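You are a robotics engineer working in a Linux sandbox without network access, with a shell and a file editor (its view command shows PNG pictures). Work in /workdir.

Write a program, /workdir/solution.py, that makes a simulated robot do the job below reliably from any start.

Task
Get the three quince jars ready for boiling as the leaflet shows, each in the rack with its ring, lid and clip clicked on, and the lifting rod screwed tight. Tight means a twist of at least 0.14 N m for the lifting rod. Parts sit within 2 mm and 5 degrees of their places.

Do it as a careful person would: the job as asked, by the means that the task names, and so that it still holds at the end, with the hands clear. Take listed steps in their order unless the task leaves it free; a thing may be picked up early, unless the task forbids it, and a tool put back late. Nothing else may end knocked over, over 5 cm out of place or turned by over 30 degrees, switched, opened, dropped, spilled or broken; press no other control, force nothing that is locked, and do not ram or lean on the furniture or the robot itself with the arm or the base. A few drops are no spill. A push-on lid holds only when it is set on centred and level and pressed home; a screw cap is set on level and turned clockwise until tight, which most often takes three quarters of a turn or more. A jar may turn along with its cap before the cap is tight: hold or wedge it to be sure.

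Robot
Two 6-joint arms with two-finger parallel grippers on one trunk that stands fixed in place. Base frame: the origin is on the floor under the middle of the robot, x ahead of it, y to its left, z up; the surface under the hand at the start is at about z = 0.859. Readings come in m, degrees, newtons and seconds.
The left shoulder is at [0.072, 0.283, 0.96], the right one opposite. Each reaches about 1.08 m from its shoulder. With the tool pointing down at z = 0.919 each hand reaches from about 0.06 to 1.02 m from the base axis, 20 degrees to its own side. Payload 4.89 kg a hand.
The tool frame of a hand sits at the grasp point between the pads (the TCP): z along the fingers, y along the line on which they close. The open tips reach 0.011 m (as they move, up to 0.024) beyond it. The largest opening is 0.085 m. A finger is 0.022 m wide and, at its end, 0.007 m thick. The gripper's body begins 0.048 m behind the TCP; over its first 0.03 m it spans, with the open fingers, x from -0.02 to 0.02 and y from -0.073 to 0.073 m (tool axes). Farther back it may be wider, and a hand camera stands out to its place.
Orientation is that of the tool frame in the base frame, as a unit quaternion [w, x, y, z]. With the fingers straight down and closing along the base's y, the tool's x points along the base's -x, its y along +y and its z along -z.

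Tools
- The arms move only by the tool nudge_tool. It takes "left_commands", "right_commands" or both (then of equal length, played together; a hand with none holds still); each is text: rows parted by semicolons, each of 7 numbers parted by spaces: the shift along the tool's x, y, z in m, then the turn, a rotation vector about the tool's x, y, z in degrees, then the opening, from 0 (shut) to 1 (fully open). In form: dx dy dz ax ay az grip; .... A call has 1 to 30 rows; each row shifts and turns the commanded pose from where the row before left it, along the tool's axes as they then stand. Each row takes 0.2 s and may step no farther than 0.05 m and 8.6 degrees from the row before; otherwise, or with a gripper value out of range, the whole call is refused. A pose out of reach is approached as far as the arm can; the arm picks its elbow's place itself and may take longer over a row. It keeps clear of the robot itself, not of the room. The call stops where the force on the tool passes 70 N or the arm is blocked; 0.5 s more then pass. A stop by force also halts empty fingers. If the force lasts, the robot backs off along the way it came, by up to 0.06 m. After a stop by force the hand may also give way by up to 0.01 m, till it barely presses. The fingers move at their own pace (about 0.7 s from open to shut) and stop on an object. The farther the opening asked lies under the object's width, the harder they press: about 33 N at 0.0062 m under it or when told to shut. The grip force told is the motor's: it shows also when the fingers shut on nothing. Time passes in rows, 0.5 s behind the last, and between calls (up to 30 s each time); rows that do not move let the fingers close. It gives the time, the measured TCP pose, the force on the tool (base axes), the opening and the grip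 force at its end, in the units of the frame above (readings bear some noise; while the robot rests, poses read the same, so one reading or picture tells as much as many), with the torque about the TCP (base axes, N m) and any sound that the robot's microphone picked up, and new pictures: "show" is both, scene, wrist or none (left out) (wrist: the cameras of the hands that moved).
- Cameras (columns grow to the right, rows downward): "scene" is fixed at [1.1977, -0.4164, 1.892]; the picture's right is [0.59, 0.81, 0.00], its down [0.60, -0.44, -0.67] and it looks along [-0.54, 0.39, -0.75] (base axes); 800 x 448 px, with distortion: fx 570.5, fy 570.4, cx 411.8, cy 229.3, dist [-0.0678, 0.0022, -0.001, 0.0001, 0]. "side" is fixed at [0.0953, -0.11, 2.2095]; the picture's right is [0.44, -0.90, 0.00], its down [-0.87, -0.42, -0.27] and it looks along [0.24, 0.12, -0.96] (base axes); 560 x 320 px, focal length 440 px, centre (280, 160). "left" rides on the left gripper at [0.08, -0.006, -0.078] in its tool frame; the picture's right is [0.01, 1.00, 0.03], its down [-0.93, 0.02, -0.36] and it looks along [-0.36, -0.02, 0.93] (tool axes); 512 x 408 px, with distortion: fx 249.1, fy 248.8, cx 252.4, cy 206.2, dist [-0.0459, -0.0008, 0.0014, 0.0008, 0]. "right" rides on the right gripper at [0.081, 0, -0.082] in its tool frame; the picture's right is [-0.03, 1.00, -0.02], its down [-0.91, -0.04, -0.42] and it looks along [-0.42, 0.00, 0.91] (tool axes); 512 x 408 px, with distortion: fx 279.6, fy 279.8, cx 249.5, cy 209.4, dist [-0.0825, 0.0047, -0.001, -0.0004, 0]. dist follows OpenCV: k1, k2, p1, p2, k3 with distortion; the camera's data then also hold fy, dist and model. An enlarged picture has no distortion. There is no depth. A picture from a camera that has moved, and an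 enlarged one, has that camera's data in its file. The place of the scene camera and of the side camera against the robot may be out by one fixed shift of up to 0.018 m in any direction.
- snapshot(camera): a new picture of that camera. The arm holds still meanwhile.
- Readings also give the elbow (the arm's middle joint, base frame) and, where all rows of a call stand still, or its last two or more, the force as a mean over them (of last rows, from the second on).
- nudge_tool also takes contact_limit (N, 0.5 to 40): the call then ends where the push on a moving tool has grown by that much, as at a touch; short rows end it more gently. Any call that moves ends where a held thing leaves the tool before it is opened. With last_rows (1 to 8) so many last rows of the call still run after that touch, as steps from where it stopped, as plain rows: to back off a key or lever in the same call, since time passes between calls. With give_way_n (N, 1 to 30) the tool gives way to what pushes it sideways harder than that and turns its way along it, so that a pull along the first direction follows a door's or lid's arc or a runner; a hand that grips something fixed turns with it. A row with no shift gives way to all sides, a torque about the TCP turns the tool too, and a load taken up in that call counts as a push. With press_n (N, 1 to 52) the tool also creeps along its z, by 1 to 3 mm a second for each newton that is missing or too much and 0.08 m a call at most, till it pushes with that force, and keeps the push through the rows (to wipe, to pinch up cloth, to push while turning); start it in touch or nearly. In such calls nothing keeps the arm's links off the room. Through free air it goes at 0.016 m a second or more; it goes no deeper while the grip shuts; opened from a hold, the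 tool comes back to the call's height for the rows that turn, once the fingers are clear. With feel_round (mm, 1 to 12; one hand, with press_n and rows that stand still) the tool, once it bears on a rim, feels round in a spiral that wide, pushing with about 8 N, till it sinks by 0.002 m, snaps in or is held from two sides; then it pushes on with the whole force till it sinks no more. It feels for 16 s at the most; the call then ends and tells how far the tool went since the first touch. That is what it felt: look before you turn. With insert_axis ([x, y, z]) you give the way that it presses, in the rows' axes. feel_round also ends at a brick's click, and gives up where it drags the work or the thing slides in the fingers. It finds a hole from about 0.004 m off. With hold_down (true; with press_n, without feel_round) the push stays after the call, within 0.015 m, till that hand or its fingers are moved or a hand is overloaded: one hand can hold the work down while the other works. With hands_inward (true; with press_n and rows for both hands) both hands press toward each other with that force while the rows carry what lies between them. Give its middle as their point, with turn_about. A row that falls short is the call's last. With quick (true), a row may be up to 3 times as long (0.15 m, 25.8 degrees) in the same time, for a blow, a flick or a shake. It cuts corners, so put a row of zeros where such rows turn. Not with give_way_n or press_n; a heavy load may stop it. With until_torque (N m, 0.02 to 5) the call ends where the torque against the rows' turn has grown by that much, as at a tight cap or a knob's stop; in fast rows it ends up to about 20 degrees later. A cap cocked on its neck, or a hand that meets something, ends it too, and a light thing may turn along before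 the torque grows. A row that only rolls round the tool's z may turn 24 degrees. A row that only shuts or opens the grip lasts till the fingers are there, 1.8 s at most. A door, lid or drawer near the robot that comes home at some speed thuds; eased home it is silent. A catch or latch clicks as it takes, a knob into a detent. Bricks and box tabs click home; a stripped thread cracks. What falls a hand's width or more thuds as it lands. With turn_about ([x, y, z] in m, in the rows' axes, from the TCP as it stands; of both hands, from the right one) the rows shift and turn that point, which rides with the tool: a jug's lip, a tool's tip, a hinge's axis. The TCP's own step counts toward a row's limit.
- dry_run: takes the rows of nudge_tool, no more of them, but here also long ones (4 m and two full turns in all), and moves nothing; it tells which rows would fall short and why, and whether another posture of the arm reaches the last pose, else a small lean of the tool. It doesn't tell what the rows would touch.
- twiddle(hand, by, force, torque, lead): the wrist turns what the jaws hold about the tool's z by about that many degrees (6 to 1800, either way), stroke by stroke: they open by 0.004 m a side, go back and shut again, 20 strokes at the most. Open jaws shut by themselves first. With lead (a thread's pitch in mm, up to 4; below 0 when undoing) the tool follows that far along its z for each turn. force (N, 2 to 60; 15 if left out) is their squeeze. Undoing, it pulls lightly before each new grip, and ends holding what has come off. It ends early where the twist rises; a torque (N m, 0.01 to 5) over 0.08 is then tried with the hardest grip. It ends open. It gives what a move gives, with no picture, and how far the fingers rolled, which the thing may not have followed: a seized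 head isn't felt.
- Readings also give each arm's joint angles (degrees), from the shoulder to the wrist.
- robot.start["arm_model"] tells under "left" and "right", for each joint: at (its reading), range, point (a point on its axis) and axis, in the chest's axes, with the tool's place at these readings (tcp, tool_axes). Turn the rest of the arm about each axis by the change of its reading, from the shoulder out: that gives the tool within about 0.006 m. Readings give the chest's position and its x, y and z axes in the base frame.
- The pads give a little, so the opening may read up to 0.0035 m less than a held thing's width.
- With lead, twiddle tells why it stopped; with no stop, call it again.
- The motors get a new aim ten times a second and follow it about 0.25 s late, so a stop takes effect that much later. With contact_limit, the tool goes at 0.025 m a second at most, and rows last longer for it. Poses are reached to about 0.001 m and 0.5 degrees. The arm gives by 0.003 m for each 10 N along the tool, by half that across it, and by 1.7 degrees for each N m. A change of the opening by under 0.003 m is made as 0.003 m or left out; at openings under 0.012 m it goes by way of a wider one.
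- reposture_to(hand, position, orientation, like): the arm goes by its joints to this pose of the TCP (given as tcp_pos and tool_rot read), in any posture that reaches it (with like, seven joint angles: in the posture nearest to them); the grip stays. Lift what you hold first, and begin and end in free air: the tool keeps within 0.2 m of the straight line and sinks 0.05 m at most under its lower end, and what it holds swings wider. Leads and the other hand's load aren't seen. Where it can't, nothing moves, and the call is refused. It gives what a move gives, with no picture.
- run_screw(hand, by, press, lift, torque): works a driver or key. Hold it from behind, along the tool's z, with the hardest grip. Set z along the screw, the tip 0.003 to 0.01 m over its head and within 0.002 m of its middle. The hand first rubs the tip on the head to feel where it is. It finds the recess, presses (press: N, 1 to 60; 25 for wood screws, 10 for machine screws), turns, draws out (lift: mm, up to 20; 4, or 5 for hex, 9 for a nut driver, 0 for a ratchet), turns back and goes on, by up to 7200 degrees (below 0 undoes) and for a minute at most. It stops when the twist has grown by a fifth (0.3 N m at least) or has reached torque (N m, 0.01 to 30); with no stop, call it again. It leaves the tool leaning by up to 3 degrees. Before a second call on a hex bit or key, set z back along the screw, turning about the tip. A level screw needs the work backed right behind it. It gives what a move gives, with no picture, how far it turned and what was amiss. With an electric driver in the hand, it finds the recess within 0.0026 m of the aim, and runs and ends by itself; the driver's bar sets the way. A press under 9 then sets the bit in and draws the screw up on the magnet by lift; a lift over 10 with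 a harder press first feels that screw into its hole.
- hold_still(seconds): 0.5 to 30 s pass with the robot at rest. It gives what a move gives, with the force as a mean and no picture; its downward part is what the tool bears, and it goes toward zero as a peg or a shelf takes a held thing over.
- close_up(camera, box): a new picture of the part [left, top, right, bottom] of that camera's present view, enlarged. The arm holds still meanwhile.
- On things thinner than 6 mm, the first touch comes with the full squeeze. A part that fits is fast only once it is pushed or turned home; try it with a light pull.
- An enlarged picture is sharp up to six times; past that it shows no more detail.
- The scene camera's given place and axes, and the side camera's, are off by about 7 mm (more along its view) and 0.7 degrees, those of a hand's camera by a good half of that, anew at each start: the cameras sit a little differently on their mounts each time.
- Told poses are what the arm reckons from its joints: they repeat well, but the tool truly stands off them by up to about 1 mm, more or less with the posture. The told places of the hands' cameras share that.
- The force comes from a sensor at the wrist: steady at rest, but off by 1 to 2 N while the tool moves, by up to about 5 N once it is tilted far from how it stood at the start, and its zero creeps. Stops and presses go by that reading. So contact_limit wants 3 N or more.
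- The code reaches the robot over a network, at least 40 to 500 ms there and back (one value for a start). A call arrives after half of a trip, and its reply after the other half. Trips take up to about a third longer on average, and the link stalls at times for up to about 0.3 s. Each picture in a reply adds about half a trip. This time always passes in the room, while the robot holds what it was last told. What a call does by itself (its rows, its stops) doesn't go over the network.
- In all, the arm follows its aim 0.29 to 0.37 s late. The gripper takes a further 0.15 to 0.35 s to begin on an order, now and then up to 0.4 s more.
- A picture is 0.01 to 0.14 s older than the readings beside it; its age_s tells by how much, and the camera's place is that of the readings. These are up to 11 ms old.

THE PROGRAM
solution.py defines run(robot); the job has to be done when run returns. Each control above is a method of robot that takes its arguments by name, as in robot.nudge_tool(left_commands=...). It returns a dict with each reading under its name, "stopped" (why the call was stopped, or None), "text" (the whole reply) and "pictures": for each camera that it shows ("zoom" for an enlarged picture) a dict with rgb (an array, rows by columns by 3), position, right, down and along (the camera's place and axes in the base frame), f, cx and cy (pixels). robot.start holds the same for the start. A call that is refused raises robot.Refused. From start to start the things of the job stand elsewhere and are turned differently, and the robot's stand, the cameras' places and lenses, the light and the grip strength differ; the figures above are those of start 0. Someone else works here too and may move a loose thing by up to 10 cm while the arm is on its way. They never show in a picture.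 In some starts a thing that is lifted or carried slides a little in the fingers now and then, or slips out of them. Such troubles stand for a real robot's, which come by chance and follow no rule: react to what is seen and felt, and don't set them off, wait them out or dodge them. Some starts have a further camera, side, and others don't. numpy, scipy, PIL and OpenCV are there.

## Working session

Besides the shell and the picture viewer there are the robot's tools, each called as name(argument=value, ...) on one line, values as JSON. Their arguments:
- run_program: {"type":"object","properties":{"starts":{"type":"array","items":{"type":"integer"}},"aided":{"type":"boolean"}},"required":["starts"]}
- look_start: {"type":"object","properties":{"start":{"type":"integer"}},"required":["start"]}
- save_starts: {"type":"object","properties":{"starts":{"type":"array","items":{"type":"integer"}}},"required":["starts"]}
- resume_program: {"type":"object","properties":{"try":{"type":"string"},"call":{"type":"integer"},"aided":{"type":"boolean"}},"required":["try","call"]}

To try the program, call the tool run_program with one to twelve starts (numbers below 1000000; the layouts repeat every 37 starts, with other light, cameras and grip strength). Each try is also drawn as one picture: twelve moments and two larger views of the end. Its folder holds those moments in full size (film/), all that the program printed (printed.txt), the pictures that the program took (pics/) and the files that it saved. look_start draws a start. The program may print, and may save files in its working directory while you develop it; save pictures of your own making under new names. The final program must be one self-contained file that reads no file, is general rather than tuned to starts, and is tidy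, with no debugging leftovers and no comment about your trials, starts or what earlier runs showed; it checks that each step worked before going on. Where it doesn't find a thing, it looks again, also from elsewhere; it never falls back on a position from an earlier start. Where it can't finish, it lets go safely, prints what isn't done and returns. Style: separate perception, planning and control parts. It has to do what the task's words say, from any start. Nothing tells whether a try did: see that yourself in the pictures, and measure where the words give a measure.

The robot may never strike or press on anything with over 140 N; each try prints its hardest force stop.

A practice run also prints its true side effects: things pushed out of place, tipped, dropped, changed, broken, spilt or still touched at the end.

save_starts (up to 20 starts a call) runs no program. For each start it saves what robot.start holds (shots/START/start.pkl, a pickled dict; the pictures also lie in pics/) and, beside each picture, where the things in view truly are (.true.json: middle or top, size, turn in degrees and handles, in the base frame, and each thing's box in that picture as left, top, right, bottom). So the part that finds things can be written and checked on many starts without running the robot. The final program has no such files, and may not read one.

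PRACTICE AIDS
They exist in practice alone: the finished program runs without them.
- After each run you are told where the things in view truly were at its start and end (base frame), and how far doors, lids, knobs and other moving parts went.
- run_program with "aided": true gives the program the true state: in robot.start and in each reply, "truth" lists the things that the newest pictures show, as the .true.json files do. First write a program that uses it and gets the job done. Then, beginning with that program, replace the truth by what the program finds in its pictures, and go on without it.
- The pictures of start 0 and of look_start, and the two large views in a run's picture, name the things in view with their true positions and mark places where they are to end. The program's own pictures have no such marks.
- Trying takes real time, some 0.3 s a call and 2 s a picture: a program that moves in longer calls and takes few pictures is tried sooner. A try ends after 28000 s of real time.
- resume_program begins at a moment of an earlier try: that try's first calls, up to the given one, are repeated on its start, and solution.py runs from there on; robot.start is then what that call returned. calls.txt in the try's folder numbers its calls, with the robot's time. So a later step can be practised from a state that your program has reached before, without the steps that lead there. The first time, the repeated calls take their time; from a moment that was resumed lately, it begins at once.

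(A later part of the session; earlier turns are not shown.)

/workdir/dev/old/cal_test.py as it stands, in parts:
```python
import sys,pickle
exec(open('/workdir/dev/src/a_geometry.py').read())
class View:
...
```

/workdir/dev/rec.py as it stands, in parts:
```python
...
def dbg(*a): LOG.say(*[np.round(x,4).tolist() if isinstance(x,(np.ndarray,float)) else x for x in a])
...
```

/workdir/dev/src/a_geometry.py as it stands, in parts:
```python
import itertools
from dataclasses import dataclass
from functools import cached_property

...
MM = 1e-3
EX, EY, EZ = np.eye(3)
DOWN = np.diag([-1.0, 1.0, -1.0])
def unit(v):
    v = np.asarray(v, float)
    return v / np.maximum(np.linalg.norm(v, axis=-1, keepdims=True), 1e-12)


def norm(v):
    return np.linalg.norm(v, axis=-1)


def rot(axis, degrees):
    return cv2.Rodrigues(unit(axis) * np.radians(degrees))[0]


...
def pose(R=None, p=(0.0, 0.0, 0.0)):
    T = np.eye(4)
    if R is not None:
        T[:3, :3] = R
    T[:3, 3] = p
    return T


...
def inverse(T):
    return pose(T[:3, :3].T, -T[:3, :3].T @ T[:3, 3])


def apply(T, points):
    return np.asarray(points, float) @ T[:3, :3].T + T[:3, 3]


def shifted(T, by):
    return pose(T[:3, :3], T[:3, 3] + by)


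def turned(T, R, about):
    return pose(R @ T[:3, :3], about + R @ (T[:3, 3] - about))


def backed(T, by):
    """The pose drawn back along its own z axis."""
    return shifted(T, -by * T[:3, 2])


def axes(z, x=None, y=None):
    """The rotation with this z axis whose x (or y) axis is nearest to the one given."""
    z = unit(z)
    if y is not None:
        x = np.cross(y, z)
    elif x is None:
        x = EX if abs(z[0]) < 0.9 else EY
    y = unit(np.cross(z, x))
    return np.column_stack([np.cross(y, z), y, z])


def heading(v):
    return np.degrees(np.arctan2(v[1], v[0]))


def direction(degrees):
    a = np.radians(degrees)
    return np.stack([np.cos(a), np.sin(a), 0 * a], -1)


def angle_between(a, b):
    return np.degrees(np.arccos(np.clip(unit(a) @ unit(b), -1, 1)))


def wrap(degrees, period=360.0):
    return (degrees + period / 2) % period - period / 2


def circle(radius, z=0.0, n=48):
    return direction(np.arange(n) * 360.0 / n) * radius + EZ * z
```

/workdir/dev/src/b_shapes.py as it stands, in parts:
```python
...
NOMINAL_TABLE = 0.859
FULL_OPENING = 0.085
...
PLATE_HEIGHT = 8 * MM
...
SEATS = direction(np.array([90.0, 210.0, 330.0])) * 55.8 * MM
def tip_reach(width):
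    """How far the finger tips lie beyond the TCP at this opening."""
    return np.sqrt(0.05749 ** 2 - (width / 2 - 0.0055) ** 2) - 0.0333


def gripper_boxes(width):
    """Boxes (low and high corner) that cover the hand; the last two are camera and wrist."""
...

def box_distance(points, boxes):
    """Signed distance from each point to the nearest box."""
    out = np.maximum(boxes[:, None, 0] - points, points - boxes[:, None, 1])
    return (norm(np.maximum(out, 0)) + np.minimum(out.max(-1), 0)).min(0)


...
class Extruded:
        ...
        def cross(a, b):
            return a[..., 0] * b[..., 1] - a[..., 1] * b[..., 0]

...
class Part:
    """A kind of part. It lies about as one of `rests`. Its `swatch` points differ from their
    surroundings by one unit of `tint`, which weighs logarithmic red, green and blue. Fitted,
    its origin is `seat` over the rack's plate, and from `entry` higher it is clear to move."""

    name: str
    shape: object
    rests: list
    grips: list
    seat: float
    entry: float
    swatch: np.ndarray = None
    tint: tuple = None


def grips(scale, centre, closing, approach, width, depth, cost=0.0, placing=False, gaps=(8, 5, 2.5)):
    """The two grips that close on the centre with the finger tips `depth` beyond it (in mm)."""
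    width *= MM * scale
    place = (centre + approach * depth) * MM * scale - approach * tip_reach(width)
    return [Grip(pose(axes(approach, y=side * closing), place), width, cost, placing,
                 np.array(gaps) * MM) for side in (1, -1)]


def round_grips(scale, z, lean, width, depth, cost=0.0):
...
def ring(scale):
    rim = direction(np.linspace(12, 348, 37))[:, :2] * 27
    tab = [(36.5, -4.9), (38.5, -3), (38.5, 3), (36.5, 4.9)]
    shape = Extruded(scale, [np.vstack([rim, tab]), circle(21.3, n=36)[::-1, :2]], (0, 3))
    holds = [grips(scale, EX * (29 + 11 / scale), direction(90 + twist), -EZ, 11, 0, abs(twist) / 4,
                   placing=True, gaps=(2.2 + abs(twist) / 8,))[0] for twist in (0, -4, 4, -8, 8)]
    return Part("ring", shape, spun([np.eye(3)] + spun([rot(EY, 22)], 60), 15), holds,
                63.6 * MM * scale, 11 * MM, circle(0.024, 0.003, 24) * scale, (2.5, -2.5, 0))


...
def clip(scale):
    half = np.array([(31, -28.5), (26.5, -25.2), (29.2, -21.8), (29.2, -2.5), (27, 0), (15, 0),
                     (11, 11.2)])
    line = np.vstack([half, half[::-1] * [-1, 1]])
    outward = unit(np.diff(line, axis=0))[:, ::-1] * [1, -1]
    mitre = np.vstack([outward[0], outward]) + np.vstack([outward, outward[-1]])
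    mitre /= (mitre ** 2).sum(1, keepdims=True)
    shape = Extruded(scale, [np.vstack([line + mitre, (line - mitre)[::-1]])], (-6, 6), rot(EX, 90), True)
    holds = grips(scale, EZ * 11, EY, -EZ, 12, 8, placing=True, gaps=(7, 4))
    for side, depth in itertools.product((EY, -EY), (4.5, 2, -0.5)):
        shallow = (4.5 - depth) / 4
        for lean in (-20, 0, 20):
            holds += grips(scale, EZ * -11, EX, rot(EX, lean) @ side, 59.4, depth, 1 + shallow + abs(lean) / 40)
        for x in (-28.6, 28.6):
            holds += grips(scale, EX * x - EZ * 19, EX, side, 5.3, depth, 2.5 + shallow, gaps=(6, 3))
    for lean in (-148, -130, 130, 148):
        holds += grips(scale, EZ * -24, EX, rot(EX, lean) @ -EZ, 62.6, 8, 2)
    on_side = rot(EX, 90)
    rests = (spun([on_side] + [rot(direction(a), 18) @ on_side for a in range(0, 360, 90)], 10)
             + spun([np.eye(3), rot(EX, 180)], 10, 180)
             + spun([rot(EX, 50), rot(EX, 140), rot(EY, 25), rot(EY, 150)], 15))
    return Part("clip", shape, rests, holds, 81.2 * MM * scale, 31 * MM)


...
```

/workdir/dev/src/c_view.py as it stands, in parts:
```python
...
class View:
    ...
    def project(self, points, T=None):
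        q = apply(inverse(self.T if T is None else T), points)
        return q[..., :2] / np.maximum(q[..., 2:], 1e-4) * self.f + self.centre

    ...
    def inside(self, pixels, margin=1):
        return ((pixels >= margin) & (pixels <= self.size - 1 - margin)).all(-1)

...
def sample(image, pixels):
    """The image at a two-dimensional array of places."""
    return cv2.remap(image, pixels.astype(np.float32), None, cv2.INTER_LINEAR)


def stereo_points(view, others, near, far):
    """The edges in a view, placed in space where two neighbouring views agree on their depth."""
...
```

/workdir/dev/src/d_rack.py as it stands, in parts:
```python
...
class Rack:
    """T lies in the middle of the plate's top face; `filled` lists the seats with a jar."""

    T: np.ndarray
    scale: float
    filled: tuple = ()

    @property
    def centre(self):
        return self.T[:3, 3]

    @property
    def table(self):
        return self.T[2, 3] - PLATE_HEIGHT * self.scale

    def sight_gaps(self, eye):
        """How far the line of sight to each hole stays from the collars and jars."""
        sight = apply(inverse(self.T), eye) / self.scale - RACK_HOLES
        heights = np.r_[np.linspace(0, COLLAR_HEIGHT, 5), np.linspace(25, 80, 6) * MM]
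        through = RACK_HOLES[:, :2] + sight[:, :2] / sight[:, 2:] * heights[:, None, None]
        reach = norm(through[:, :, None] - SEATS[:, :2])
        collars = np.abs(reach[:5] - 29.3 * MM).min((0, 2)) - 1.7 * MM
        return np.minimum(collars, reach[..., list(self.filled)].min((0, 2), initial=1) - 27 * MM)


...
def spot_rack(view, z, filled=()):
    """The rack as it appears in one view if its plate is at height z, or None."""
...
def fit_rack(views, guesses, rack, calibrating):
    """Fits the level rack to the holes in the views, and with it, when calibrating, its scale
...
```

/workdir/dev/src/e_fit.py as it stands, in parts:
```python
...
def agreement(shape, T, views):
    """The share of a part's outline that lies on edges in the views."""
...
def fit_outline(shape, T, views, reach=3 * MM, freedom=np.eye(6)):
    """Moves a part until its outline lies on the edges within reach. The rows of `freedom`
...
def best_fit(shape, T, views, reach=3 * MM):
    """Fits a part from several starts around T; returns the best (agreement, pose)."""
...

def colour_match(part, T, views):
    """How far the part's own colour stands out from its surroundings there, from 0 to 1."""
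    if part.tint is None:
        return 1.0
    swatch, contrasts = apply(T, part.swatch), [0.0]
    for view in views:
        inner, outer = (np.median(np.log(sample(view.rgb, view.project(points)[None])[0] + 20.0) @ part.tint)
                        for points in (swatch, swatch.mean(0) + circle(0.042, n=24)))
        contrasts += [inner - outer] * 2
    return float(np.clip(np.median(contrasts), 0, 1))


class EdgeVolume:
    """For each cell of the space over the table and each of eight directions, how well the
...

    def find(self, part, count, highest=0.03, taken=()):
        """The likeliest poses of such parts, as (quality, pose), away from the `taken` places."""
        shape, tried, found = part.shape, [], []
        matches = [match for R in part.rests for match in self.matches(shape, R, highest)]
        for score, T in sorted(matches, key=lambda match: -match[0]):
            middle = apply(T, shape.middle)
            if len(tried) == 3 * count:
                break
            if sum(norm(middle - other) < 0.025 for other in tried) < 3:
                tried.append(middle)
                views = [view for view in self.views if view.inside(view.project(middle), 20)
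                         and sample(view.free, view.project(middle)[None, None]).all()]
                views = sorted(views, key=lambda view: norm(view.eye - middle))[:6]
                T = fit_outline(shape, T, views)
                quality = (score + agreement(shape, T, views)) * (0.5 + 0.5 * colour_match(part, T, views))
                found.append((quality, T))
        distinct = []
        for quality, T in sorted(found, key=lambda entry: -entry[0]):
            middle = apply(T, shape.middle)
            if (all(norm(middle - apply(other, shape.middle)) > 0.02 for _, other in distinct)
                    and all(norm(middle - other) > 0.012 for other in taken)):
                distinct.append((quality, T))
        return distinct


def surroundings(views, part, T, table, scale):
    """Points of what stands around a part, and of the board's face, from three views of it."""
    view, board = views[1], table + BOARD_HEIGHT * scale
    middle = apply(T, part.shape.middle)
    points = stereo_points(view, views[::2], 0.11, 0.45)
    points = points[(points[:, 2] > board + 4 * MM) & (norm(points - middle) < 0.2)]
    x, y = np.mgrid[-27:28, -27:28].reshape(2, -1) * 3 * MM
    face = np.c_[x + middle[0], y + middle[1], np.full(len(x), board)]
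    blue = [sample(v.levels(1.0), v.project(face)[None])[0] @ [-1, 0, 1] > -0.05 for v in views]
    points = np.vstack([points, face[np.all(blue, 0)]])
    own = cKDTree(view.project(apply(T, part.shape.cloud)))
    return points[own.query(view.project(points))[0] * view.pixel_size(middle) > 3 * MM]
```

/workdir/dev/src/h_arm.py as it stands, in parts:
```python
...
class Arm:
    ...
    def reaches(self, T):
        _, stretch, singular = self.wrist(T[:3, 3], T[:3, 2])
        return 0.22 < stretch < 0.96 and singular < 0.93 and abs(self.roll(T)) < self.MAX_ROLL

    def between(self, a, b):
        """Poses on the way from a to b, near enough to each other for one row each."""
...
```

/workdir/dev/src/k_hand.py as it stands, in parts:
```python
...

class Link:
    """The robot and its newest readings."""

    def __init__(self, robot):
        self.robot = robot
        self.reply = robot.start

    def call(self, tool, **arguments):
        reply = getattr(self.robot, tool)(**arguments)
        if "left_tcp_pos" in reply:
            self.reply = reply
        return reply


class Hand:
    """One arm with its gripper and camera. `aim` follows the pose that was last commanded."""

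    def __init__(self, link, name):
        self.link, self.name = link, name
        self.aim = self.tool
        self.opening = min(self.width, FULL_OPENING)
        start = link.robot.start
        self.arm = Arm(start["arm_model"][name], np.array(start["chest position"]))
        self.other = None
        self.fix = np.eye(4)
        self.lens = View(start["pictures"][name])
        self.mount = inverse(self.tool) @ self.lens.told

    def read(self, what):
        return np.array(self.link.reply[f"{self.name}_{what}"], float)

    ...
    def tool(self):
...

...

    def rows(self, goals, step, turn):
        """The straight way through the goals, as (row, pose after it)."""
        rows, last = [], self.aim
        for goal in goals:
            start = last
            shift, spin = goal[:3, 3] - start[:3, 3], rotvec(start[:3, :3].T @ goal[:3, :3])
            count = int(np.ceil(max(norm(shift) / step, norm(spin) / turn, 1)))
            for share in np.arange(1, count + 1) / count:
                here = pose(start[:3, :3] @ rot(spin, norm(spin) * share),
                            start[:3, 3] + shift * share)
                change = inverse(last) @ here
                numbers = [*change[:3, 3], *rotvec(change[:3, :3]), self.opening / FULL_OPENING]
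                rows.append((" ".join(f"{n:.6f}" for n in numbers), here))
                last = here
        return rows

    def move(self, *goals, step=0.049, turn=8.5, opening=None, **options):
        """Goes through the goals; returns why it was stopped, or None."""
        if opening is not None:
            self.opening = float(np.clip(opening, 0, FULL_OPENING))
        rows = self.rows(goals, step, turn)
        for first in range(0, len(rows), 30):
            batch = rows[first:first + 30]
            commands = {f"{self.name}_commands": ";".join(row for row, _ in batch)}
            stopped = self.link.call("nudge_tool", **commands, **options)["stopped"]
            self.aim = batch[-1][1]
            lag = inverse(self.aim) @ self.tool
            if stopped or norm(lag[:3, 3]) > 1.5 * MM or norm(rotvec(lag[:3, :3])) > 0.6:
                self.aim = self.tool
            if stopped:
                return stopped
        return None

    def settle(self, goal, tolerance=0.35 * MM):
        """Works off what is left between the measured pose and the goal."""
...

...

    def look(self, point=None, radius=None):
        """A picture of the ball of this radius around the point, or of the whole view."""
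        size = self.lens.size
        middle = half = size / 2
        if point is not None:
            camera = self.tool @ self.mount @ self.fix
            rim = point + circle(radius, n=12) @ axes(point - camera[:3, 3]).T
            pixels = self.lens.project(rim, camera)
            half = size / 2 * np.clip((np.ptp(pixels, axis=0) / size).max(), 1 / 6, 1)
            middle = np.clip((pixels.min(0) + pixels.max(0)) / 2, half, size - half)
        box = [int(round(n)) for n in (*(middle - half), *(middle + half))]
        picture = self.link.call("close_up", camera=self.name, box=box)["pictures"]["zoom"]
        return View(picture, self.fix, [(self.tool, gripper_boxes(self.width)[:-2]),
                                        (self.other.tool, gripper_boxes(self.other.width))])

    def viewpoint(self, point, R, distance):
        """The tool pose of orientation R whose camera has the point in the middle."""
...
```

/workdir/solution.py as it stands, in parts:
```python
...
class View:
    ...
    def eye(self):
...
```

```bash
cd /workdir
python3 - <<'E'
import re
p='/workdir/dev/src/b_shapes.py'
s=open(p).read()
s=s.replace('''def box_distance(points, boxes):
    """Signed distance from each point to the nearest box."""
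    out = np.maximum(boxes[:, None, 0] - points, points - boxes[:, None, 1])
    return (norm(np.maximum(out, 0)) + np.minimum(out.max(-1), 0)).min(0)
''','''def box_cloud(boxes):
    """Points spread over the boxes, the closer together the nearer the finger tips."""
    shares = np.array(list(itertools.product((0, 0.5, 1), (0, 0.5, 1), 1 - np.linspace(0, 1, 7) ** 2)))
    return (boxes[:, None, 0] + shares * (boxes[:, None, 1] - boxes[:, None, 0])).reshape(-1, 3)


def clearance(T, boxes, points, ample=0.04):
    """The signed distance between the points and the boxes at pose T, up to an ample one."""
    points = apply(inverse(T), points)
    points = points[((points > boxes[:, 0].min(0) - ample) & (points < boxes[:, 1].max(0) + ample)).all(1)]
    out = np.maximum(boxes[:, None, 0] - points, points - boxes[:, None, 1])
    return (norm(np.maximum(out, 0)) + np.minimum(out.max(-1), 0)).min(initial=ample)
''')
s=s.replace('''    its origin is `seat` over the rack's plate, and from `entry` higher it is clear to move."""
''','''    its origin is `seat` over the rack's plate, and from `entry` higher it is clear to move.
    It looks the same again after a turn by `period`."""
''')
s=s.replace('''    tint: tuple = None

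''','''    tint: tuple = None
    period: float = 1.0

    @property
    def radius(self):
        return norm(self.shape.cloud - self.shape.middle).max()

    def middle(self, T):
        return apply(T, self.shape.middle)

''',1)
s=s.replace('''(2.5, -2.5, 0))''','''(2.5, -2.5, 0), 360)''')
s=s.replace('''81.2 * MM * scale, 31 * MM)''','''81.2 * MM * scale, 31 * MM, period=180)''')
s=s.rstrip('\n')+'\n\n\n'
open(p,'w').write(s)

p='/workdir/dev/src/h_arm.py'
s=open(p).read().rstrip('\n')+'\n\n\n'
open(p,'w').write(s)
p='/workdir/dev/src/d_rack.py'
s=open(p).read().rstrip('\n')+'\n\n\n'
open(p,'w').write(s)
p='/workdir/dev/src/a_geometry.py'
s=open(p).read().rstrip('\n')+'\n\n\n'
s=s.replace("import itertools\nfrom dataclasses import dataclass\n","import itertools\nfrom dataclasses import dataclass\n")
s=s.replace('''def axes(z''','''def apart(a, b, points):
    """How far the points move at most between two poses."""
    return norm(apply(a, points) - apply(b, points)).max()


def axes(z''',1)
open(p,'w').write(s)

p='/workdir/dev/src/e_fit.py'
s=open(p).read()
a=s.index('    def find(self'); b=s.index('def surroundings')
s=s[:a]+'''    def find(self, part, count, taken, highest=0.1):
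        """So many likely poses of such parts, as (quality, pose) and the best first, leaving out
        the `taken` places. Several may belong to the same part."""
        shape, tried, found = part.shape, [], []
        matches = [match for R in part.rests for match in self.matches(shape, R, highest)]
        for score, T in sorted(matches, key=lambda match: -match[0]):
            middle = part.middle(T)
            if len(tried) == count:
                break
            if (sum(norm(middle - other) < 0.025 for other in tried) < 6
                    and all(norm(middle - other) > 0.012 for other in taken)):
                tried.append(middle)
                views = [view for view in self.views if view.inside(view.project(middle), 20)
                         and sample(view.free, view.project(middle)[None, None]).all()]
                views = sorted(views, key=lambda view: norm(view.eye - middle))[:6]
                T = fit_outline(shape, T, views)
                quality = (score + agreement(shape, T, views)) * (0.5 + 0.5 * colour_match(part, T, views))
                if all(norm(part.middle(T) - other) > 0.012 for other in taken):
                    found.append((quality, T))
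        return sorted(found, key=lambda entry: -entry[0])


'''+s[b:]
s=s.replace('''def colour_match(''','''def fit_held(shape, T, tool, views):
    """Fits a part that may have slid or swung between the pads; returns (agreement, pose)."""
    fits = []
    for x, z, swing in itertools.product((0, -7, 7), (0, -6, 6, 12, 18), (0, -8, 8, -17, 17, -28, 28)):
        start = turned(T, rot(tool[:3, 1], swing), apply(tool, EZ * 15 * MM))
        fitted = fit_outline(shape, shifted(start, tool[:3, :3] @ [x * MM, 0, z * MM]), views)
        fits.append((agreement(shape, fitted, views) - apart(T, fitted, shape.cloud), fitted))
    return best_fit(shape, max(fits, key=lambda fit: fit[0])[1], views)


def colour_match(''')
open(p,'w').write(s)
E
cat > dev/src/i_plan.py <<'E'
class Setback(Exception):
    """A step could not be planned or did not work. It may be tried again."""


@dataclass
class Load:
    """A part in a hand. T is its pose in the tool frame; it was picked up at `source`."""

    part: Part
    grip: Grip
    T: np.ndarray
    width: float
    source: np.ndarray


def crowding(room):
    """The cost of leaving no more room than this."""
    return 6 * np.exp(-room / (3 * MM)) + np.exp(-room / (15 * MM))


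class Planner:
    """Chooses poses and ways. A hand that travels is over everything but the `tall` points."""

    TRAVEL_HEIGHT = 0.125
    MARGIN = 0.025

    def __init__(self):
        self.table = NOMINAL_TABLE
        self.tall = np.empty((0, 3))

    def note_tall(self, points):
        points = np.vstack([self.tall, points[points[:, 2] > self.table + self.TRAVEL_HEIGHT - 0.01]])
        self.tall = points[np.unique(np.round(points / 0.008), axis=0, return_index=True)[1]]

    def forget_tall(self, points):
        self.tall = self.tall[cKDTree(points).query(self.tall)[0] > 0.02]

    def headroom(self, hand, T):
        return apply(T, box_cloud(hand.boxes))[:, 2].min() - self.table - self.TRAVEL_HEIGHT

    def raised(self, hand, T, way=EZ):
        """The pose, moved that way as far as is needed to be at travelling height."""
        return shifted(T, way / way[2] * max(-self.headroom(hand, T), 0))

    def room(self, hand, T):
        other = apply(hand.other.aim, box_cloud(hand.other.boxes))
        return clearance(T, hand.boxes, np.vstack([self.tall, other]))

    def free(self, hand, T):
        return hand.arm.reaches(T) and self.room(hand, T) > self.MARGIN

    def route(self, hand, goal):
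        """Poses that lead up, across and to the goal, by a detour where there is need."""
        ends = [self.raised(hand, T) for T in (hand.aim, goal)]
        wanted = min(self.MARGIN, *(self.room(hand, T) for T in ends)) - 5 * MM
        detours = itertools.product((0, -0.05, -0.12), (0, 0.1 * hand.side), (0, 0.06, 0.2))
        for detour in sorted(detours, key=norm):
            stops = [ends[0], *(shifted(T, detour) for T in ends if any(detour)), ends[1]]
            way = [self.raised(hand, T) for a, b in zip(stops, stops[1:]) for T in hand.arm.between(a, b)]
            if all(self.room(hand, T) > wanted for T in way):
                return [ends[0], *way, goal]
        raise Setback(f"the {hand.name} hand has no free way")

    def vantage(self, hand, poses, point):
        """The poses, swung together about the point and lifted till all are free, or none."""
        hinge = np.cross(EZ, hand.arm.base - point)
        changes = itertools.product(range(0, 31, 5), np.arange(0, 0.19, 0.03))
        for lean, lift in sorted(changes, key=lambda change: change[0] / 200 + change[1]):
            moved = [self.raised(hand, shifted(turned(T, rot(hinge, lean), point), EZ * lift)) for T in poses]
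            if all(self.free(hand, T) for T in moved):
                return moved
        return []

    def side_view(self, hand, point, headings, slant, nearest, obstacles):
        """A pose that looks down at the point at a slant, from the first of the headings that
        has a clear line of sight, else from the first that is in reach; or None."""
        lean = slant - angle_between(hand.mount[:3, 2], EZ)

        def blocked(towards):
            along = (obstacles - point) @ rot(EZ, towards) @ rot(EY, slant)
            return ((along[:, 2] > 0.02) & (norm(along[:, :2]) < 0.015)).sum() > 3

        for towards in sorted(headings, key=blocked):
            R = rot(EZ, towards + 180) @ rot(EY, -lean) @ DOWN
            T = hand.viewpoint(point, R, nearest)
            T = self.raised(hand, T, -(T @ hand.mount)[:3, 2])
            if self.free(hand, T):
                return T
        return None

    def grip(self, hand, part, T, obstacles):
        """The best way to pick the part up from there, as (grip, tool pose, opening)."""
        options = []
        for grip in part.grips:
            goal = T @ grip.T
            lean = angle_between(goal[:3, 2], -EZ)
            if lean < 5:
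                goal = turned(goal, rot(np.cross(EZ, goal[:3, 2]), lean),
                              apply(goal, EZ * tip_reach(grip.width)))
            if lean < 52 and hand.arm.reaches(goal) and hand.arm.reaches(backed(goal, 0.11)):
                cost = grip.cost + lean / 30 + abs(hand.arm.roll(goal)) / 300
                options += [(cost + rank / 2, grip, goal, grip.width + 2 * gap)
                            for rank, gap in enumerate(grip.gaps)]
        least, best = crowding(-4 * MM), None
        for cost, grip, goal, opening in sorted(options, key=lambda option: option[0]):
            if cost >= least:
                break
            boxes = np.vstack([gripper_boxes(grip.width)[:2], gripper_boxes(opening)])
            lifted = shifted(goal, EZ * 4 * MM)
            cost += crowding(min(clearance(lifted, boxes, obstacles, 0.02),
                                 clearance(goal, boxes, self.tall) - 0.012,
                                 apply(lifted, box_cloud(boxes))[:, 2].min() - self.table))
            if cost < least:
                least, best = cost, (grip, goal, opening)
        if best is None:
            raise Setback(f"there is no room to grip the {part.name}")
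        return best

    def handover(self, giver, rack):
        """How the other hand takes the load over, with the hands in a V over the giver's side of
        the table. Returns the giver's pose and the other hand's grip."""
        load, taker = giver.load, giver.other
        fingers = box_cloud(np.vstack([gripper_boxes(load.width + gap) for gap in (0, 0.016)]))
        options = []
        for grip in load.part.grips:
            X = load.T @ grip.T
            if grip.placing != load.grip.placing and angle_between(X[:3, 2], EZ) > 50:
                room = clearance(X, gripper_boxes(grip.width + 2 * grip.gaps[0]), fingers)
                if room > 2 * MM:
                    options.append((grip.cost + crowding(room), grip, X))
        layouts = itertools.product((0, -20, 20, -40, 40), (0, -0.06, 0.06, -0.12, -0.18),
                                    (0, -0.06, -0.12, -0.2), (0, 0.1, 0.2))
        options = [(cost + abs(swing) / 60 + 8 * norm(offset), grip, X, swing, offset)
                   for swing, *offset in layouts
                   for cost, grip, X in sorted(options, key=lambda option: option[0])[:12]]
        for _, grip, X, swing, (x, y, z) in sorted(options, key=lambda option: option[0]):
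            R = axes(-EZ, x=direction(swing - 90 * giver.side)) @ axes(EZ + X[:3, 2], x=EZ - X[:3, 2]).T
            T = pose(R, rack.centre + [x, giver.side * (0.2 + y), 0])
            T = shifted(T, EZ * (z + 0.01 - min(self.headroom(giver, T), self.headroom(taker, T @ X))))
            if all(hand.arm.reaches(P) and abs(hand.arm.roll(P)) < 150
                   and clearance(P, hand.boxes, self.tall) > self.MARGIN
                   for hand, goal in ((giver, T), (taker, T @ X)) for P in (goal, backed(goal, 0.08))):
                return T, grip
        raise Setback(f"there is no way to hand the {load.part.name} over")

    def placing(self, hand, seat, obstacles):
        """The turn that the load is to have on its seat: as in the leaflet, where there is room."""
        load, options = hand.load, []
        boxes = gripper_boxes(load.width + 2 * load.grip.gaps[0])
        for yaw in range(0, 360, 5):
            turn = pose(rot(EZ, yaw))
            goal = seat @ turn @ inverse(load.T)
            roll = abs(hand.arm.roll(goal))
            if roll < 165 and hand.arm.reaches(goal) and hand.arm.reaches(self.raised(hand, goal)):
                room = min(clearance(goal, boxes, obstacles), clearance(goal, boxes, self.tall) - 0.012)
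                if room > 2 * MM:
                    options.append((abs(wrap(yaw, load.part.period)) / 5 + crowding(room) + roll / 200, turn))
        if not options:
            raise Setback(f"there is no room to fit the {load.part.name}")
        return min(options, key=lambda option: option[0])[1]


E
python3 - <<'E'
p='/workdir/dev/src/k_hand.py'
s=open(p).read()
s=s.replace('''    def __init__(self, link, name):
        self.link, self.name = link, name
''','''    def __init__(self, link, planner, name):
        self.link, self.planner, self.name = link, planner, name
        self.side = 1 if name == "left" else -1
''')
s=s.replace('''        self.other = None
''','''        self.other = None
        self.load = None
''')
s=s.replace('''    def rows(self, goals''','''    @property
    def boxes(self):
        """Boxes that cover the hand and its load."""
        boxes = gripper_boxes(self.width)
        if self.load:
            cloud = apply(self.load.T, self.load.part.shape.cloud)
            boxes = np.vstack([boxes, [[cloud.min(0), cloud.max(0)]]])
        return boxes

    def rows(self, goals''')
s=s.replace('''            count = int(np.ceil(max(norm(shift) / step, norm(spin) / turn, 1)))
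''','''            count = int(np.ceil(max(norm(shift) / step, norm(spin) / turn, not rows and goal is goals[-1]) - 1e-3))
''')
s=s.replace('''            if stopped:
                return stopped
        return None
''','''            if self.load and self.width < 0.4 * self.load.width or "left the tool" in (stopped or ""):
                self.lose_load()
            if stopped:
                return stopped
        return None

    def lose_load(self):
        load, self.load = self.load, None
        if load:
            raise Astray(load.part, load.part.middle(self.tool @ load.T), "slipped out of the fingers")

    def travel(self, goal, opening=None):
        """Goes to the goal over and round what is on the table."""
        stopped = self.move(*self.planner.route(self, goal), step=0.025 if self.load else 0.049,
                            opening=opening)
        if stopped:
            raise Setback(f"the {self.name} hand was {stopped}")

    def park(self):
        goal = pose(DOWN, [0.42, 0.42 * self.side, PARKING_HEIGHT])
        if apart(self.aim, goal, circle(0.1)) > 0.01 or self.opening < FULL_OPENING:
            self.travel(goal, FULL_OPENING)

    def feel(self, goal, step=5 * MM, limit=4):
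        """Goes straight to the goal, the last centimetre in small steps; tells whether it touched."""
        way = goal[:3, 3] - self.aim[:3, 3]
        goals = [shifted(goal, -unit(way) * back) for back in np.arange(0, min(norm(way), 0.01) + 1e-6, step)]
        return self.move(*goals[::-1], contact_limit=limit) is not None

    def withdraw(self):
        """Draws the hand back along its fingers to travelling height."""
        way = -self.aim[:3, 2] if self.aim[2, 2] < -0.5 else EZ
        if self.planner.headroom(self, self.aim) < -MM:
            self.move(shifted(self.aim, way * 3 * MM), shifted(self.aim, way * 10 * MM),
                      self.planner.raised(self, shifted(self.aim, way * 10 * MM), way), step=0.02)
''')
s=s.replace('''    def look(self, point''','''    def release(self):
        load, self.load = self.load, None
        self.grip(max(self.width, load.grip.width) + 2 * max(load.grip.gaps[0], 4 * MM))

    def look(self, point''')
s=s.replace('''class Link:''','''PARKING_HEIGHT = NOMINAL_TABLE + 0.36


class Astray(Setback):
    """A part is not where it should be, but near this place."""

    def __init__(self, part, place, how):
        super().__init__(f"the {part.name} {how}")
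        self.part, self.place = part, place


class Link:''')
s=s.rstrip('\n')+'\n\n\n'
open(p,'w').write(s)
E
cat > dev/src/m_lookout.py <<'E'
# ======================================================================================
# Control: taking the cameras where they are needed
# ======================================================================================

@dataclass
class Sighting:
    """A loose part as a hand has seen it from near by."""

    hand: Hand
    part: Part
    T: np.ndarray
    views: list
    obstacles: np.ndarray


class Lookout:
    """Looks for things and keeps what it has found: the rack, the parts that are `fitted` to it
    (as part, seat and pose in the rack's frame), and `leads` to the places of loose parts."""

    def __init__(self, hands, planner):
        self.hands, self.planner = hands, planner
        self.rack = None
        self.fitted = []
        self.volumes = []
        self.leads = {}

    def fitted_cloud(self, leave_out=None):
        """Points of the parts on all seats but one."""
        clouds = [apply(self.rack.T @ T, part.shape.cloud) for part, seat, T in self.fitted if seat != leave_out]
        return np.vstack([np.empty((0, 3)), *clouds])

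    def scan_room(self):
        """Finds what stands so tall that the hands have to go round it."""
        for hand in self.hands:
            hand.move(pose(hand.aim[:3, :3], [*hand.aim[:2, 3], PARKING_HEIGHT]))
            hand.park()
        for hand in self.hands:
            for pitch, y in ((48, 0.16), (0, 0.1), (0, 0.38)):
                views = []
                for dx, dy, dz in ((0.025, 0, 0.05), (0, 0, 0), (0, 0.06, 0)):
                    hand.travel(pose(rot(EY, -pitch) @ DOWN, [0.52 + dx, hand.side * (y + dy), PARKING_HEIGHT + dz]))
                    views.append(hand.look())
                self.planner.note_tall(stereo_points(views[1], views[::2], 0.18, 1.0))
            hand.park()

    def search_rack(self, hand):
        """The rack, as first seen from one of several places high over the table."""
        z = self.rack.centre[2] if self.rack else NOMINAL_TABLE + PLATE_HEIGHT
        hand.other.park()
        for height, y, x in itertools.product((0.32, 0.25), (0.05, 0.17, -0.07), (0.58, 0.48, 0.68)):
            over = pose(DOWN, [x, y, z + height])
            for T in self.planner.vantage(hand, [over], np.array([x, y, z])):
                hand.travel(T)
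                rack = spot_rack(hand.look(), z, self.rack.filled if self.rack else ())
                if rack:
                    return rack
        raise Setback("the rack is not to be seen")

    def calibrate(self, hand):
        """Measures the rack, and how the hand's camera sits, from views all round."""
        centre = (self.rack or self.search_rack(hand)).centre
        hand.other.park()
        hand.fix, views = np.eye(4), []
        for yaw, bank, pitch, x, y, distance in (
                (0, 0, 0, 0.04, 0.09, 0.31), (0, -25, 0, 0.03, 0, 0.29), (-85, 0, 0, 0, -0.05, 0.29),
                (0, 0, 0, 0.04, -0.09, 0.31), (0, 0, -20, 0.03, 0, 0.3), (85, 0, 0, 0, 0.05, 0.29),
                (0, 0, 0, 0.05, 0, 0.23)):
            R = rot(EX, hand.side * bank) @ rot(EY, pitch) @ rot(EZ, hand.side * yaw) @ DOWN
            for T in self.planner.vantage(hand, [hand.viewpoint(centre + [x, hand.side * y, 0], R, distance)], centre):
                hand.travel(T)
                views.append(hand.look(centre, 0.1))
        result = calibrate(views, centre[2])
        if result is None:
            self.rack = None
            raise Setback("the rack could not be measured")
        self.rack, hand.fix = result
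        self.planner.table = self.rack.table

    def survey(self, wide=False):
        """Takes pictures of the table on both sides of the rack."""
        self.volumes, self.leads = [], {}
        rows = np.arange(-0.25, 0.3, 0.13) if wide else np.array([-0.11, 0.03, 0.17])
        columns = np.arange(0.0, 0.62, 0.06) if wide else np.arange(0.05, 0.5, 0.06)
        for hand in self.hands[::-1]:
            hand.other.park()
            views = []
            for i, x in enumerate(rows):
                for j, y in enumerate(columns[::(-1) ** i]):
                    point = self.rack.centre + [x + 0.025 * (-1) ** j, hand.side * y, 0]
                    for T in self.planner.vantage(hand, [pose(DOWN, point + EZ * 0.2)], point):
                        hand.travel(T, FULL_OPENING)
                        views.append(hand.look())
            corners = self.rack.centre[:2] + np.array([(rows[0] - 0.13, columns[0] - 0.06),
                                                       (rows[-1] + 0.13, columns[-1] + 0.08)]) * [1, hand.side]
            self.volumes.append(EdgeVolume(views, corners.min(0), corners.max(0), self.planner.table))

    def taken(self, part):
        return [part.middle(self.rack.T @ T) for other, _, T in self.fitted if other is part]

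    def follow_up(self, part, place, first=True):
        """Notes a place at which to look for such a part."""
        leads = [lead for lead in self.leads.get(part, []) if norm(lead - place) > 0.02]
        self.leads[part] = [place] + leads if first else leads + [place]

    def locate(self, part):
        """Finds a loose part: by the leads, then by a new survey, then by a wider one."""
        for wide in (None, False, True):
            if wide is not None:
                self.survey(wide)
            if part not in self.leads:
                found = [entry for volume in self.volumes for entry in volume.find(part, 30, self.taken(part))]
                self.leads[part] = []
                for quality, T in sorted(found, key=lambda entry: entry[0]):
                    if quality > 0.6:
                        self.follow_up(part, part.middle(T))
                del self.leads[part][5:]
            while self.leads[part]:
                sighting = self.inspect(part, self.leads[part].pop(0))
                if sighting:
                    return sighting
        raise Missing(f"no loose {part.name} is to be seen")

    def inspect(self, part, place):
        """Looks closely for such a part near the place; returns a Sighting or None."""
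        table = self.planner.table
        hand = self.hands[0] if place[1] > self.rack.centre[1] else self.hands[1]
        hand.other.park()
        views = []
        poses = [pose(DOWN, [place[0] + x, place[1] + y, table + 0.185])
                 for x, y in ((0.015, -0.05), (0.07, 0), (0.015, 0.05))]
        place = np.array([*place[:2], min(place[2], table + 0.05)])
        for T in self.planner.vantage(hand, poses, place):
            hand.travel(T, FULL_OPENING)
            views.append(hand.look(place, 0.11))
        if not views:
            return None
        found = EdgeVolume(views, place[:2] - 0.08, place[:2] + 0.08, table).find(part, 18, self.taken(part))
        found = [(quality - 4 * norm((part.middle(T) - place)[:2]), T) for quality, T in found if quality > 0.55]
        if not found:
            return None
        T = max(found, key=lambda entry: entry[0])[1]
        middle = part.middle(T)
        obstacles = surroundings(views, part, T, table, self.rack.scale)
        for side in (1, -1):
            headings = [side * towards for towards in (115, 135, 95, 155, 75)]
            aside = self.planner.side_view(hand, middle, headings, 48, 0.24, obstacles)
            if aside is not None:
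                hand.travel(aside)
                views.append(hand.look(middle, part.radius + 0.015))
        score, T = max((best_fit(part.shape, T, views) for _, T in found if norm(part.middle(T) - middle) < 0.025),
                       key=lambda fit: fit[0])
        if not self.convincing(part, score, T, views):
            return None
        self.planner.forget_tall(apply(T, part.shape.cloud))
        self.leads[part] = [lead for lead in self.leads[part] if norm(lead - part.middle(T)) > 0.02]
        return Sighting(hand, part, T, views, np.vstack([obstacles, self.fitted_cloud()]))

    def convincing(self, part, score, T, views):
        return score > 0.42 and colour_match(part, T, views) > 0.3

    def confirm(self, sighting):
        """Makes sure that the part still lies under the fingers."""
        hand, part, T = sighting.hand, sighting.part, sighting.T
        view = hand.look(part.middle(T), part.radius + 0.01)
        seen = fit_outline(part.shape, T, [view], 2 * MM, np.eye(6)[:2])
        if agreement(part.shape, seen, [view]) < 0.3 or apart(seen, T, part.shape.cloud) > 3 * MM:
            raise Astray(part, part.middle(T), "is no longer where it was")
        return seen

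    def measure_offered(self, giver, grip):
        """Measures the load as the hand sees it that is about to take it over."""
        taker, load = giver.other, giver.load
        T = giver.tool @ load.T
        aside = unit(np.cross(giver.aim[:3, 2], EZ))
        ready = backed(T @ grip.T, 0.075)
        poses = [P for P in (shifted(ready, aside * 0.05), shifted(ready, -aside * 0.05))
                 if self.planner.free(taker, P)]
        views = []
        for P in (*poses, ready):
            taker.travel(P, FULL_OPENING)
            views.append(taker.look(load.part.middle(T), load.part.radius + 0.02))
        views.append(giver.look(load.part.middle(T), load.part.radius + 0.02))
        return self.measure_load(giver, views)

    def measure_load(self, hand, views):
        """Brings the load's pose up to date; returns by how much it has changed."""
        load, before = hand.load, hand.load.T
        score, T = fit_held(load.part.shape, hand.tool @ load.T, hand.tool, views)
        if score < 0.3:
            hand.grip(0)
            raise Setback(f"the {load.part.name} can't be made out in the hand")
        load.T = inverse(hand.tool) @ T
        return apart(before, load.T, load.part.shape.cloud)

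    def watch(self, hand, part, T, seat):
        """Views of a part at the rack, from its hand and, across the fingers, from the other one.
        Each is set right by the rack's holes, and the rack is followed if it has moved."""
        watcher, middle = hand.other, part.middle(T)
        across = heading(hand.aim[:3, 1])
        headings = sorted(watcher.side * np.arange(40, 161, 10),
                          key=lambda a: max(abs(wrap(a - across, 180)), 20) + abs(abs(a) - 100) / 3)
        aside = self.planner.side_view(watcher, middle, headings, 55, 0.34, self.fitted_cloud(seat))
        if aside is None:
            raise Setback(f"the {watcher.name} hand can't get a view of the rack")
        if apart(aside, watcher.aim, circle(0.1)) > 0.03:
            watcher.travel(aside, FULL_OPENING)
        overviews = [viewer.look(self.rack.centre, 0.11) for viewer in (hand, watcher)]
        spotted = [spot_rack(view, self.rack.centre[2], self.rack.filled) for view in overviews]
        guess = spotted[0] or spotted[1]
        if guess is None:
            raise RackMoved("the rack is no longer where it was")
        fits = [fit_rack([view], [own or guess], own or guess, False) for view, own in zip(overviews, spotted)]
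        self.rack = next((rack for rack, _, fitting in fits if fitting), guess)
        jars = np.array([[SEATS[other] - [0.025, 0.025, 0], SEATS[other] + [0.025, 0.025, 0.075]]
                         for other in self.rack.filled if other != seat]) * self.rack.scale
        views = [viewer.look(middle, part.radius + 0.02) for viewer in (hand, watcher)]
        for view, (rack, _, fitting) in zip(views, fits):
            view.blockers.append((self.rack.T, jars))
            if fitting:
                view.T = self.rack.T @ inverse(rack.T) @ view.T
        return views


class Missing(Setback):
    pass


class RackMoved(Setback):
    pass


E
cat > dev/src/n_job.py <<'E'
# ======================================================================================
# Control: the job
# ======================================================================================

STUD = 3
THREAD_PITCH = 1.25 * MM
THREAD_LENGTH = 8.5 * MM
TIGHT = 0.28


class Job:
    """The steps of the leaflet. Seats 0 to 2 are the rack's collars; the rod goes on the STUD."""

    TRIES = 8

    def __init__(self, robot):
        self.link, self.planner = Link(robot), Planner()
        left, right = self.hands = [Hand(self.link, self.planner, name) for name in ("left", "right")]
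        left.other, right.other = right, left
        self.lookout = Lookout(self.hands, self.planner)
        self.to_do = [kind for kind in (jar, ring, lid, clip) for _ in SEATS] + [rod]
        self.felt = np.empty((0, 3))

    def work(self):
        self.attempt(self.lookout.scan_room)
        for hand in self.hands:
            self.attempt(self.lookout.calibrate, hand)
        rack = self.lookout.rack
        parts = {kind: kind(rack.scale) for kind in set(self.to_do)}
        seats = itertools.cycle(np.argsort(-apply(rack.T, SEATS)[:, 0]))
        while self.to_do:
            kind = self.to_do[0]
            self.felt = self.felt[:0]
            self.attempt(self.install, parts[kind], STUD if kind is rod else next(seats))
            del self.to_do[0]

    def attempt(self, step, *arguments):
        """Does a step, and after a setback gets clear and tries it again."""
        for _ in range(self.TRIES):
            try:
                for hand in self.hands:
                    hand.withdraw()
                return step(*arguments)
            except Missing:
                raise
            except Setback as setback:
                print(f"Trying again: {setback}.")
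                if isinstance(setback, Astray):
                    self.lookout.follow_up(setback.part, setback.place)
        raise Setback("too many tries have failed")

    def finish(self):
        """Puts down what is still held and takes the hands away."""
        for hand in sorted(self.hands, key=lambda hand: hand.load is not None):
            try:
                if hand.load:
                    self.put_down(hand)
                hand.withdraw()
                hand.park()
            except (Setback, self.link.robot.Refused) as setback:
                print(f"While clearing away: {setback}.")

    def install(self, part, seat):
        hand = next((hand for hand in self.hands if hand.load), None) or self.pick(part)
        if not hand.load.grip.placing:
            hand = self.hand_over(hand)
        place = self.line_up(hand, seat)
        goal = place @ inverse(hand.load.T)
        {"clip": self.click_on, "rod": self.screw_on}.get(part.name, self.set_on)(hand, goal)
        hand.withdraw()
        self.check_seated(hand, part, seat, place)

    def pick(self, part):
        """Finds such a part and lifts it; returns the hand that holds it."""
        sighting = self.lookout.locate(part)
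        hand, middle = sighting.hand, part.middle(sighting.T)
        try:
            grip, goal, opening = self.planner.grip(hand, part, sighting.T,
                                                    np.vstack([sighting.obstacles, self.felt]))
        except Setback:
            self.lookout.follow_up(part, middle, first=False)
            raise
        hand.travel(self.planner.raised(hand, backed(goal, 0.04), -goal[:3, 2]), opening)
        T = sighting.T
        if not hand.feel(backed(goal, 0.04)):
            T = self.lookout.confirm(sighting)
            goal = T @ inverse(sighting.T) @ goal
        self.take(hand, part, T, grip, goal, middle)
        hand.withdraw()
        return hand

    def take(self, hand, part, T, grip, goal, source):
        """Goes in along the fingers and shuts them. A thin part is taken with the tips down on
        what it lies on."""
        opening = hand.opening
        thin = np.ptp(part.shape.cloud[:, 2]) < 6 * MM
        touched = hand.feel(backed(goal, 0.012))
        if not touched:
            hand.settle(backed(goal, 0.012))
            left = apply(inverse(hand.tool), goal[:3, 3])[2]
            touched = (hand.feel(backed(hand.aim, -left - 5 * MM), 0.6 * MM, 3) if thin
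                       else hand.feel(backed(hand.aim, -left), 2 * MM))
        if apply(inverse(hand.tool), goal[:3, 3])[2] > 5 * MM:
            tips = box_cloud(gripper_boxes(opening)[:2])
            self.felt = np.vstack([self.felt, apply(hand.tool, tips[tips[:, 2] > tips[:, 2].max() - MM])])
            hand.move(backed(hand.aim, 0.04), step=0.01)
            raise Astray(part, source, "could not be reached")
        if touched and not thin:
            hand.move(backed(hand.aim, tip_reach(grip.width) - tip_reach(opening) + MM))
        width = hand.grip(0)
        if not max(grip.width - 5 * MM, MM / 2) < width < grip.width + 3 * MM:
            hand.grip(opening)
            hand.move(backed(hand.aim, 0.04), step=0.01)
            raise Astray(part, source, "did not come between the fingers as planned")
        held = inverse(hand.tool) @ T
        hand.load = Load(part, grip, held, width, source)

    def hand_over(self, giver):
        """Passes the load to the other hand, which is returned."""
        taker, load = giver.other, giver.load
        for _ in range(3):
            taker.park()
            meeting, grip = self.planner.handover(giver, self.lookout.rack)
            giver.travel(meeting)
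            if self.lookout.measure_offered(giver, grip) < 6 * MM:
                break
        T = giver.tool @ load.T
        goal = T @ grip.T
        taker.move(backed(goal, 0.05), opening=grip.width + 2 * grip.gaps[0])
        taker.grip(taker.opening)
        self.take(taker, load.part, T, grip, goal, load.source)
        giver.release()
        giver.move(backed(giver.aim, 0.08), step=0.015)
        return taker

    def put_down(self, hand):
        """Sets the load down where it came from."""
        load = hand.load
        hand.other.park()
        over = pose(axes(-EZ, y=hand.aim[:3, 1]))
        over = shifted(over, load.source - load.part.middle(over @ load.T))
        hand.travel(self.planner.raised(hand, over))
        hand.feel(shifted(hand.aim, -EZ * self.planner.TRAVEL_HEIGHT))
        hand.release()
        hand.withdraw()

    def seat_pose(self, part, seat):
        """Where the part belongs: on the stud, in a collar, or on the jar that stands there."""
        rack = self.lookout.rack
        place = np.zeros(3) if seat == STUD else SEATS[seat] * rack.scale
        place = next((T[:3, 3] for _, other, T in self.lookout.fitted if other == seat), place)
        return rack.T @ pose(p=[*place[:2], part.seat])

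    def line_up(self, hand, seat):
        """Brings the load close over its seat, by sight; returns the pose that it is to end in."""
        load, part, lookout = hand.load, hand.load.part, self.lookout

        def goal():
            return self.seat_pose(part, seat) @ turn @ inverse(load.T)

        def measure():
            before = goal()
            lookout.measure_load(hand, lookout.watch(hand, part, hand.tool @ load.T, seat))
            return apart(before @ load.T, goal() @ load.T, part.shape.cloud)

        for _ in range(3):
            hand.other.park()
            turn = self.planner.placing(hand, self.seat_pose(part, seat), lookout.fitted_cloud(seat))
            hand.travel(self.planner.raised(hand, goal()))
            if measure() < 0.01:
                break
        for _ in range(4):
            entry = shifted(goal(), EZ * (part.entry + 4 * MM))
            hand.move(shifted(entry, EZ * max(hand.aim[2, 3] - entry[2, 3], 0)))
            if hand.feel(entry):
                raise Setback(f"something is in the way of the {part.name}")
            if measure() < 2.5 * MM:
                entry = shifted(goal(), EZ * (part.entry + 2 * MM))
                hand.move(entry)
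                hand.settle(entry)
                return goal() @ load.T
        raise Setback(f"the {part.name} does not keep still in the fingers")

    def lower(self, hand, goal, beyond, step=1.5 * MM, limit=4):
        """Goes straight down till it touches; returns how high it has stayed over the goal."""
        depth = hand.tool[2, 3] - goal[2, 3] + beyond
        hand.move(shifted(hand.aim, -EZ * depth), step=step, contact_limit=limit)
        return hand.tool[2, 3] - goal[2, 3]

    def set_on(self, hand, goal):
        part = hand.load.part
        if self.lower(hand, goal, (0.5 if part.name == "ring" else 3) * MM) > 3 * MM:
            raise Setback(f"the {part.name} does not go down on its seat")
        hand.release()

    def click_on(self, hand, goal):
        if self.lower(hand, goal, 2 * MM) > 6 * MM:
            raise Setback("the clip does not go down over the lid")
        for force in (15, 25, 35, 44, 52):
            hand.move(*[hand.aim] * 1, press_n=force)
            if "snap" in self.link.reply["text"] or "click" in self.link.reply["text"]:
                break
        hand.release()

    def screw_on(self, hand, goal):
        self.lower(hand, goal, -5 * MM, MM)
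        hand.load = None
        for _ in range(4):
            reply = self.link.call("twiddle", hand=hand.name, by=1080, lead=THREAD_PITCH / MM, torque=TIGHT)
            hand.aim, hand.opening = hand.tool, hand.width
            if reply["stopped"]:
                break

    def check_seated(self, hand, part, seat, place):
        """Looks whether the part has stayed in its place, and notes it as fitted."""
        lookout = self.lookout
        place = inverse(lookout.rack.T) @ place
        filled = lookout.rack.filled
        lookout.rack.filled = tuple({*filled, seat} - {STUD})
        hand.grip(FULL_OPENING)
        views = lookout.watch(hand, part, lookout.rack.T @ place, seat)
        score, T = best_fit(part.shape, lookout.rack.T @ place, views)
        level = fit_outline(part.shape, lookout.rack.T @ place, views, 2 * MM, np.eye(6)[:2])
        self.judge(part, seat, score, T, level, lookout.rack.T @ place, views)
        lookout.fitted.append((part, seat, inverse(lookout.rack.T) @ level))

    def judge(self, *a):
        pass


def run(robot):
    cv2.setNumThreads(1)
    job = Job(robot)
    try:
        job.work()
    except (Setback, robot.Refused) as setback:
        print(f"Giving up: {setback}.")
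    finally:
        job.finish()
    if job.to_do:
        print("Not fitted:", ", ".join(kind.__name__ for kind in job.to_do))
    else:
        print("All three jars are closed in the rack, and the lifting rod is tight.")
E
```

```text
(no output)
```

```bash
cd /workdir && df -h . | tail -1; du -sh runs; ls runs/013_start37/pics | head -12; ls runs/013_start37/pics | wc -l; grep close_up runs/013_start37/log.txt | head -3; grep -c "close_up\|snapshot" runs/013_start37/log.txt; du -sh runs/013_start37/*; cat runs/013_start37/printed.txt | head -20
```

```text
/dev/vda        252G  2.7G   79G   4% /
1.1G	runs
000_left.json
000_left.png
000_right.json
000_right.png
000_scene.json
000_scene.png
000_side.json
000_side.png
005_zoom.json
005_zoom.png
007_zoom.json
007_zoom.png
196
#4 [6s] t=None close_up {'camera': 'left', 'box': [0, 0, 512, 408]}
#6 [7s] t=None close_up {'camera': 'left', 'box': [0, 0, 512, 408]}
#8 [8s] t=None close_up {'camera': 'left', 'box': [0, 0, 512, 408]}
94
4.0K	runs/013_start37/calls.txt
23M	runs/013_start37/data.pkl
3.8M	runs/013_start37/film
1.8M	runs/013_start37/film.png
24K	runs/013_start37/log.txt
28M	runs/013_start37/pics
0	runs/013_start37/printed.txt
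32K	runs/013_start37/solution.py
```

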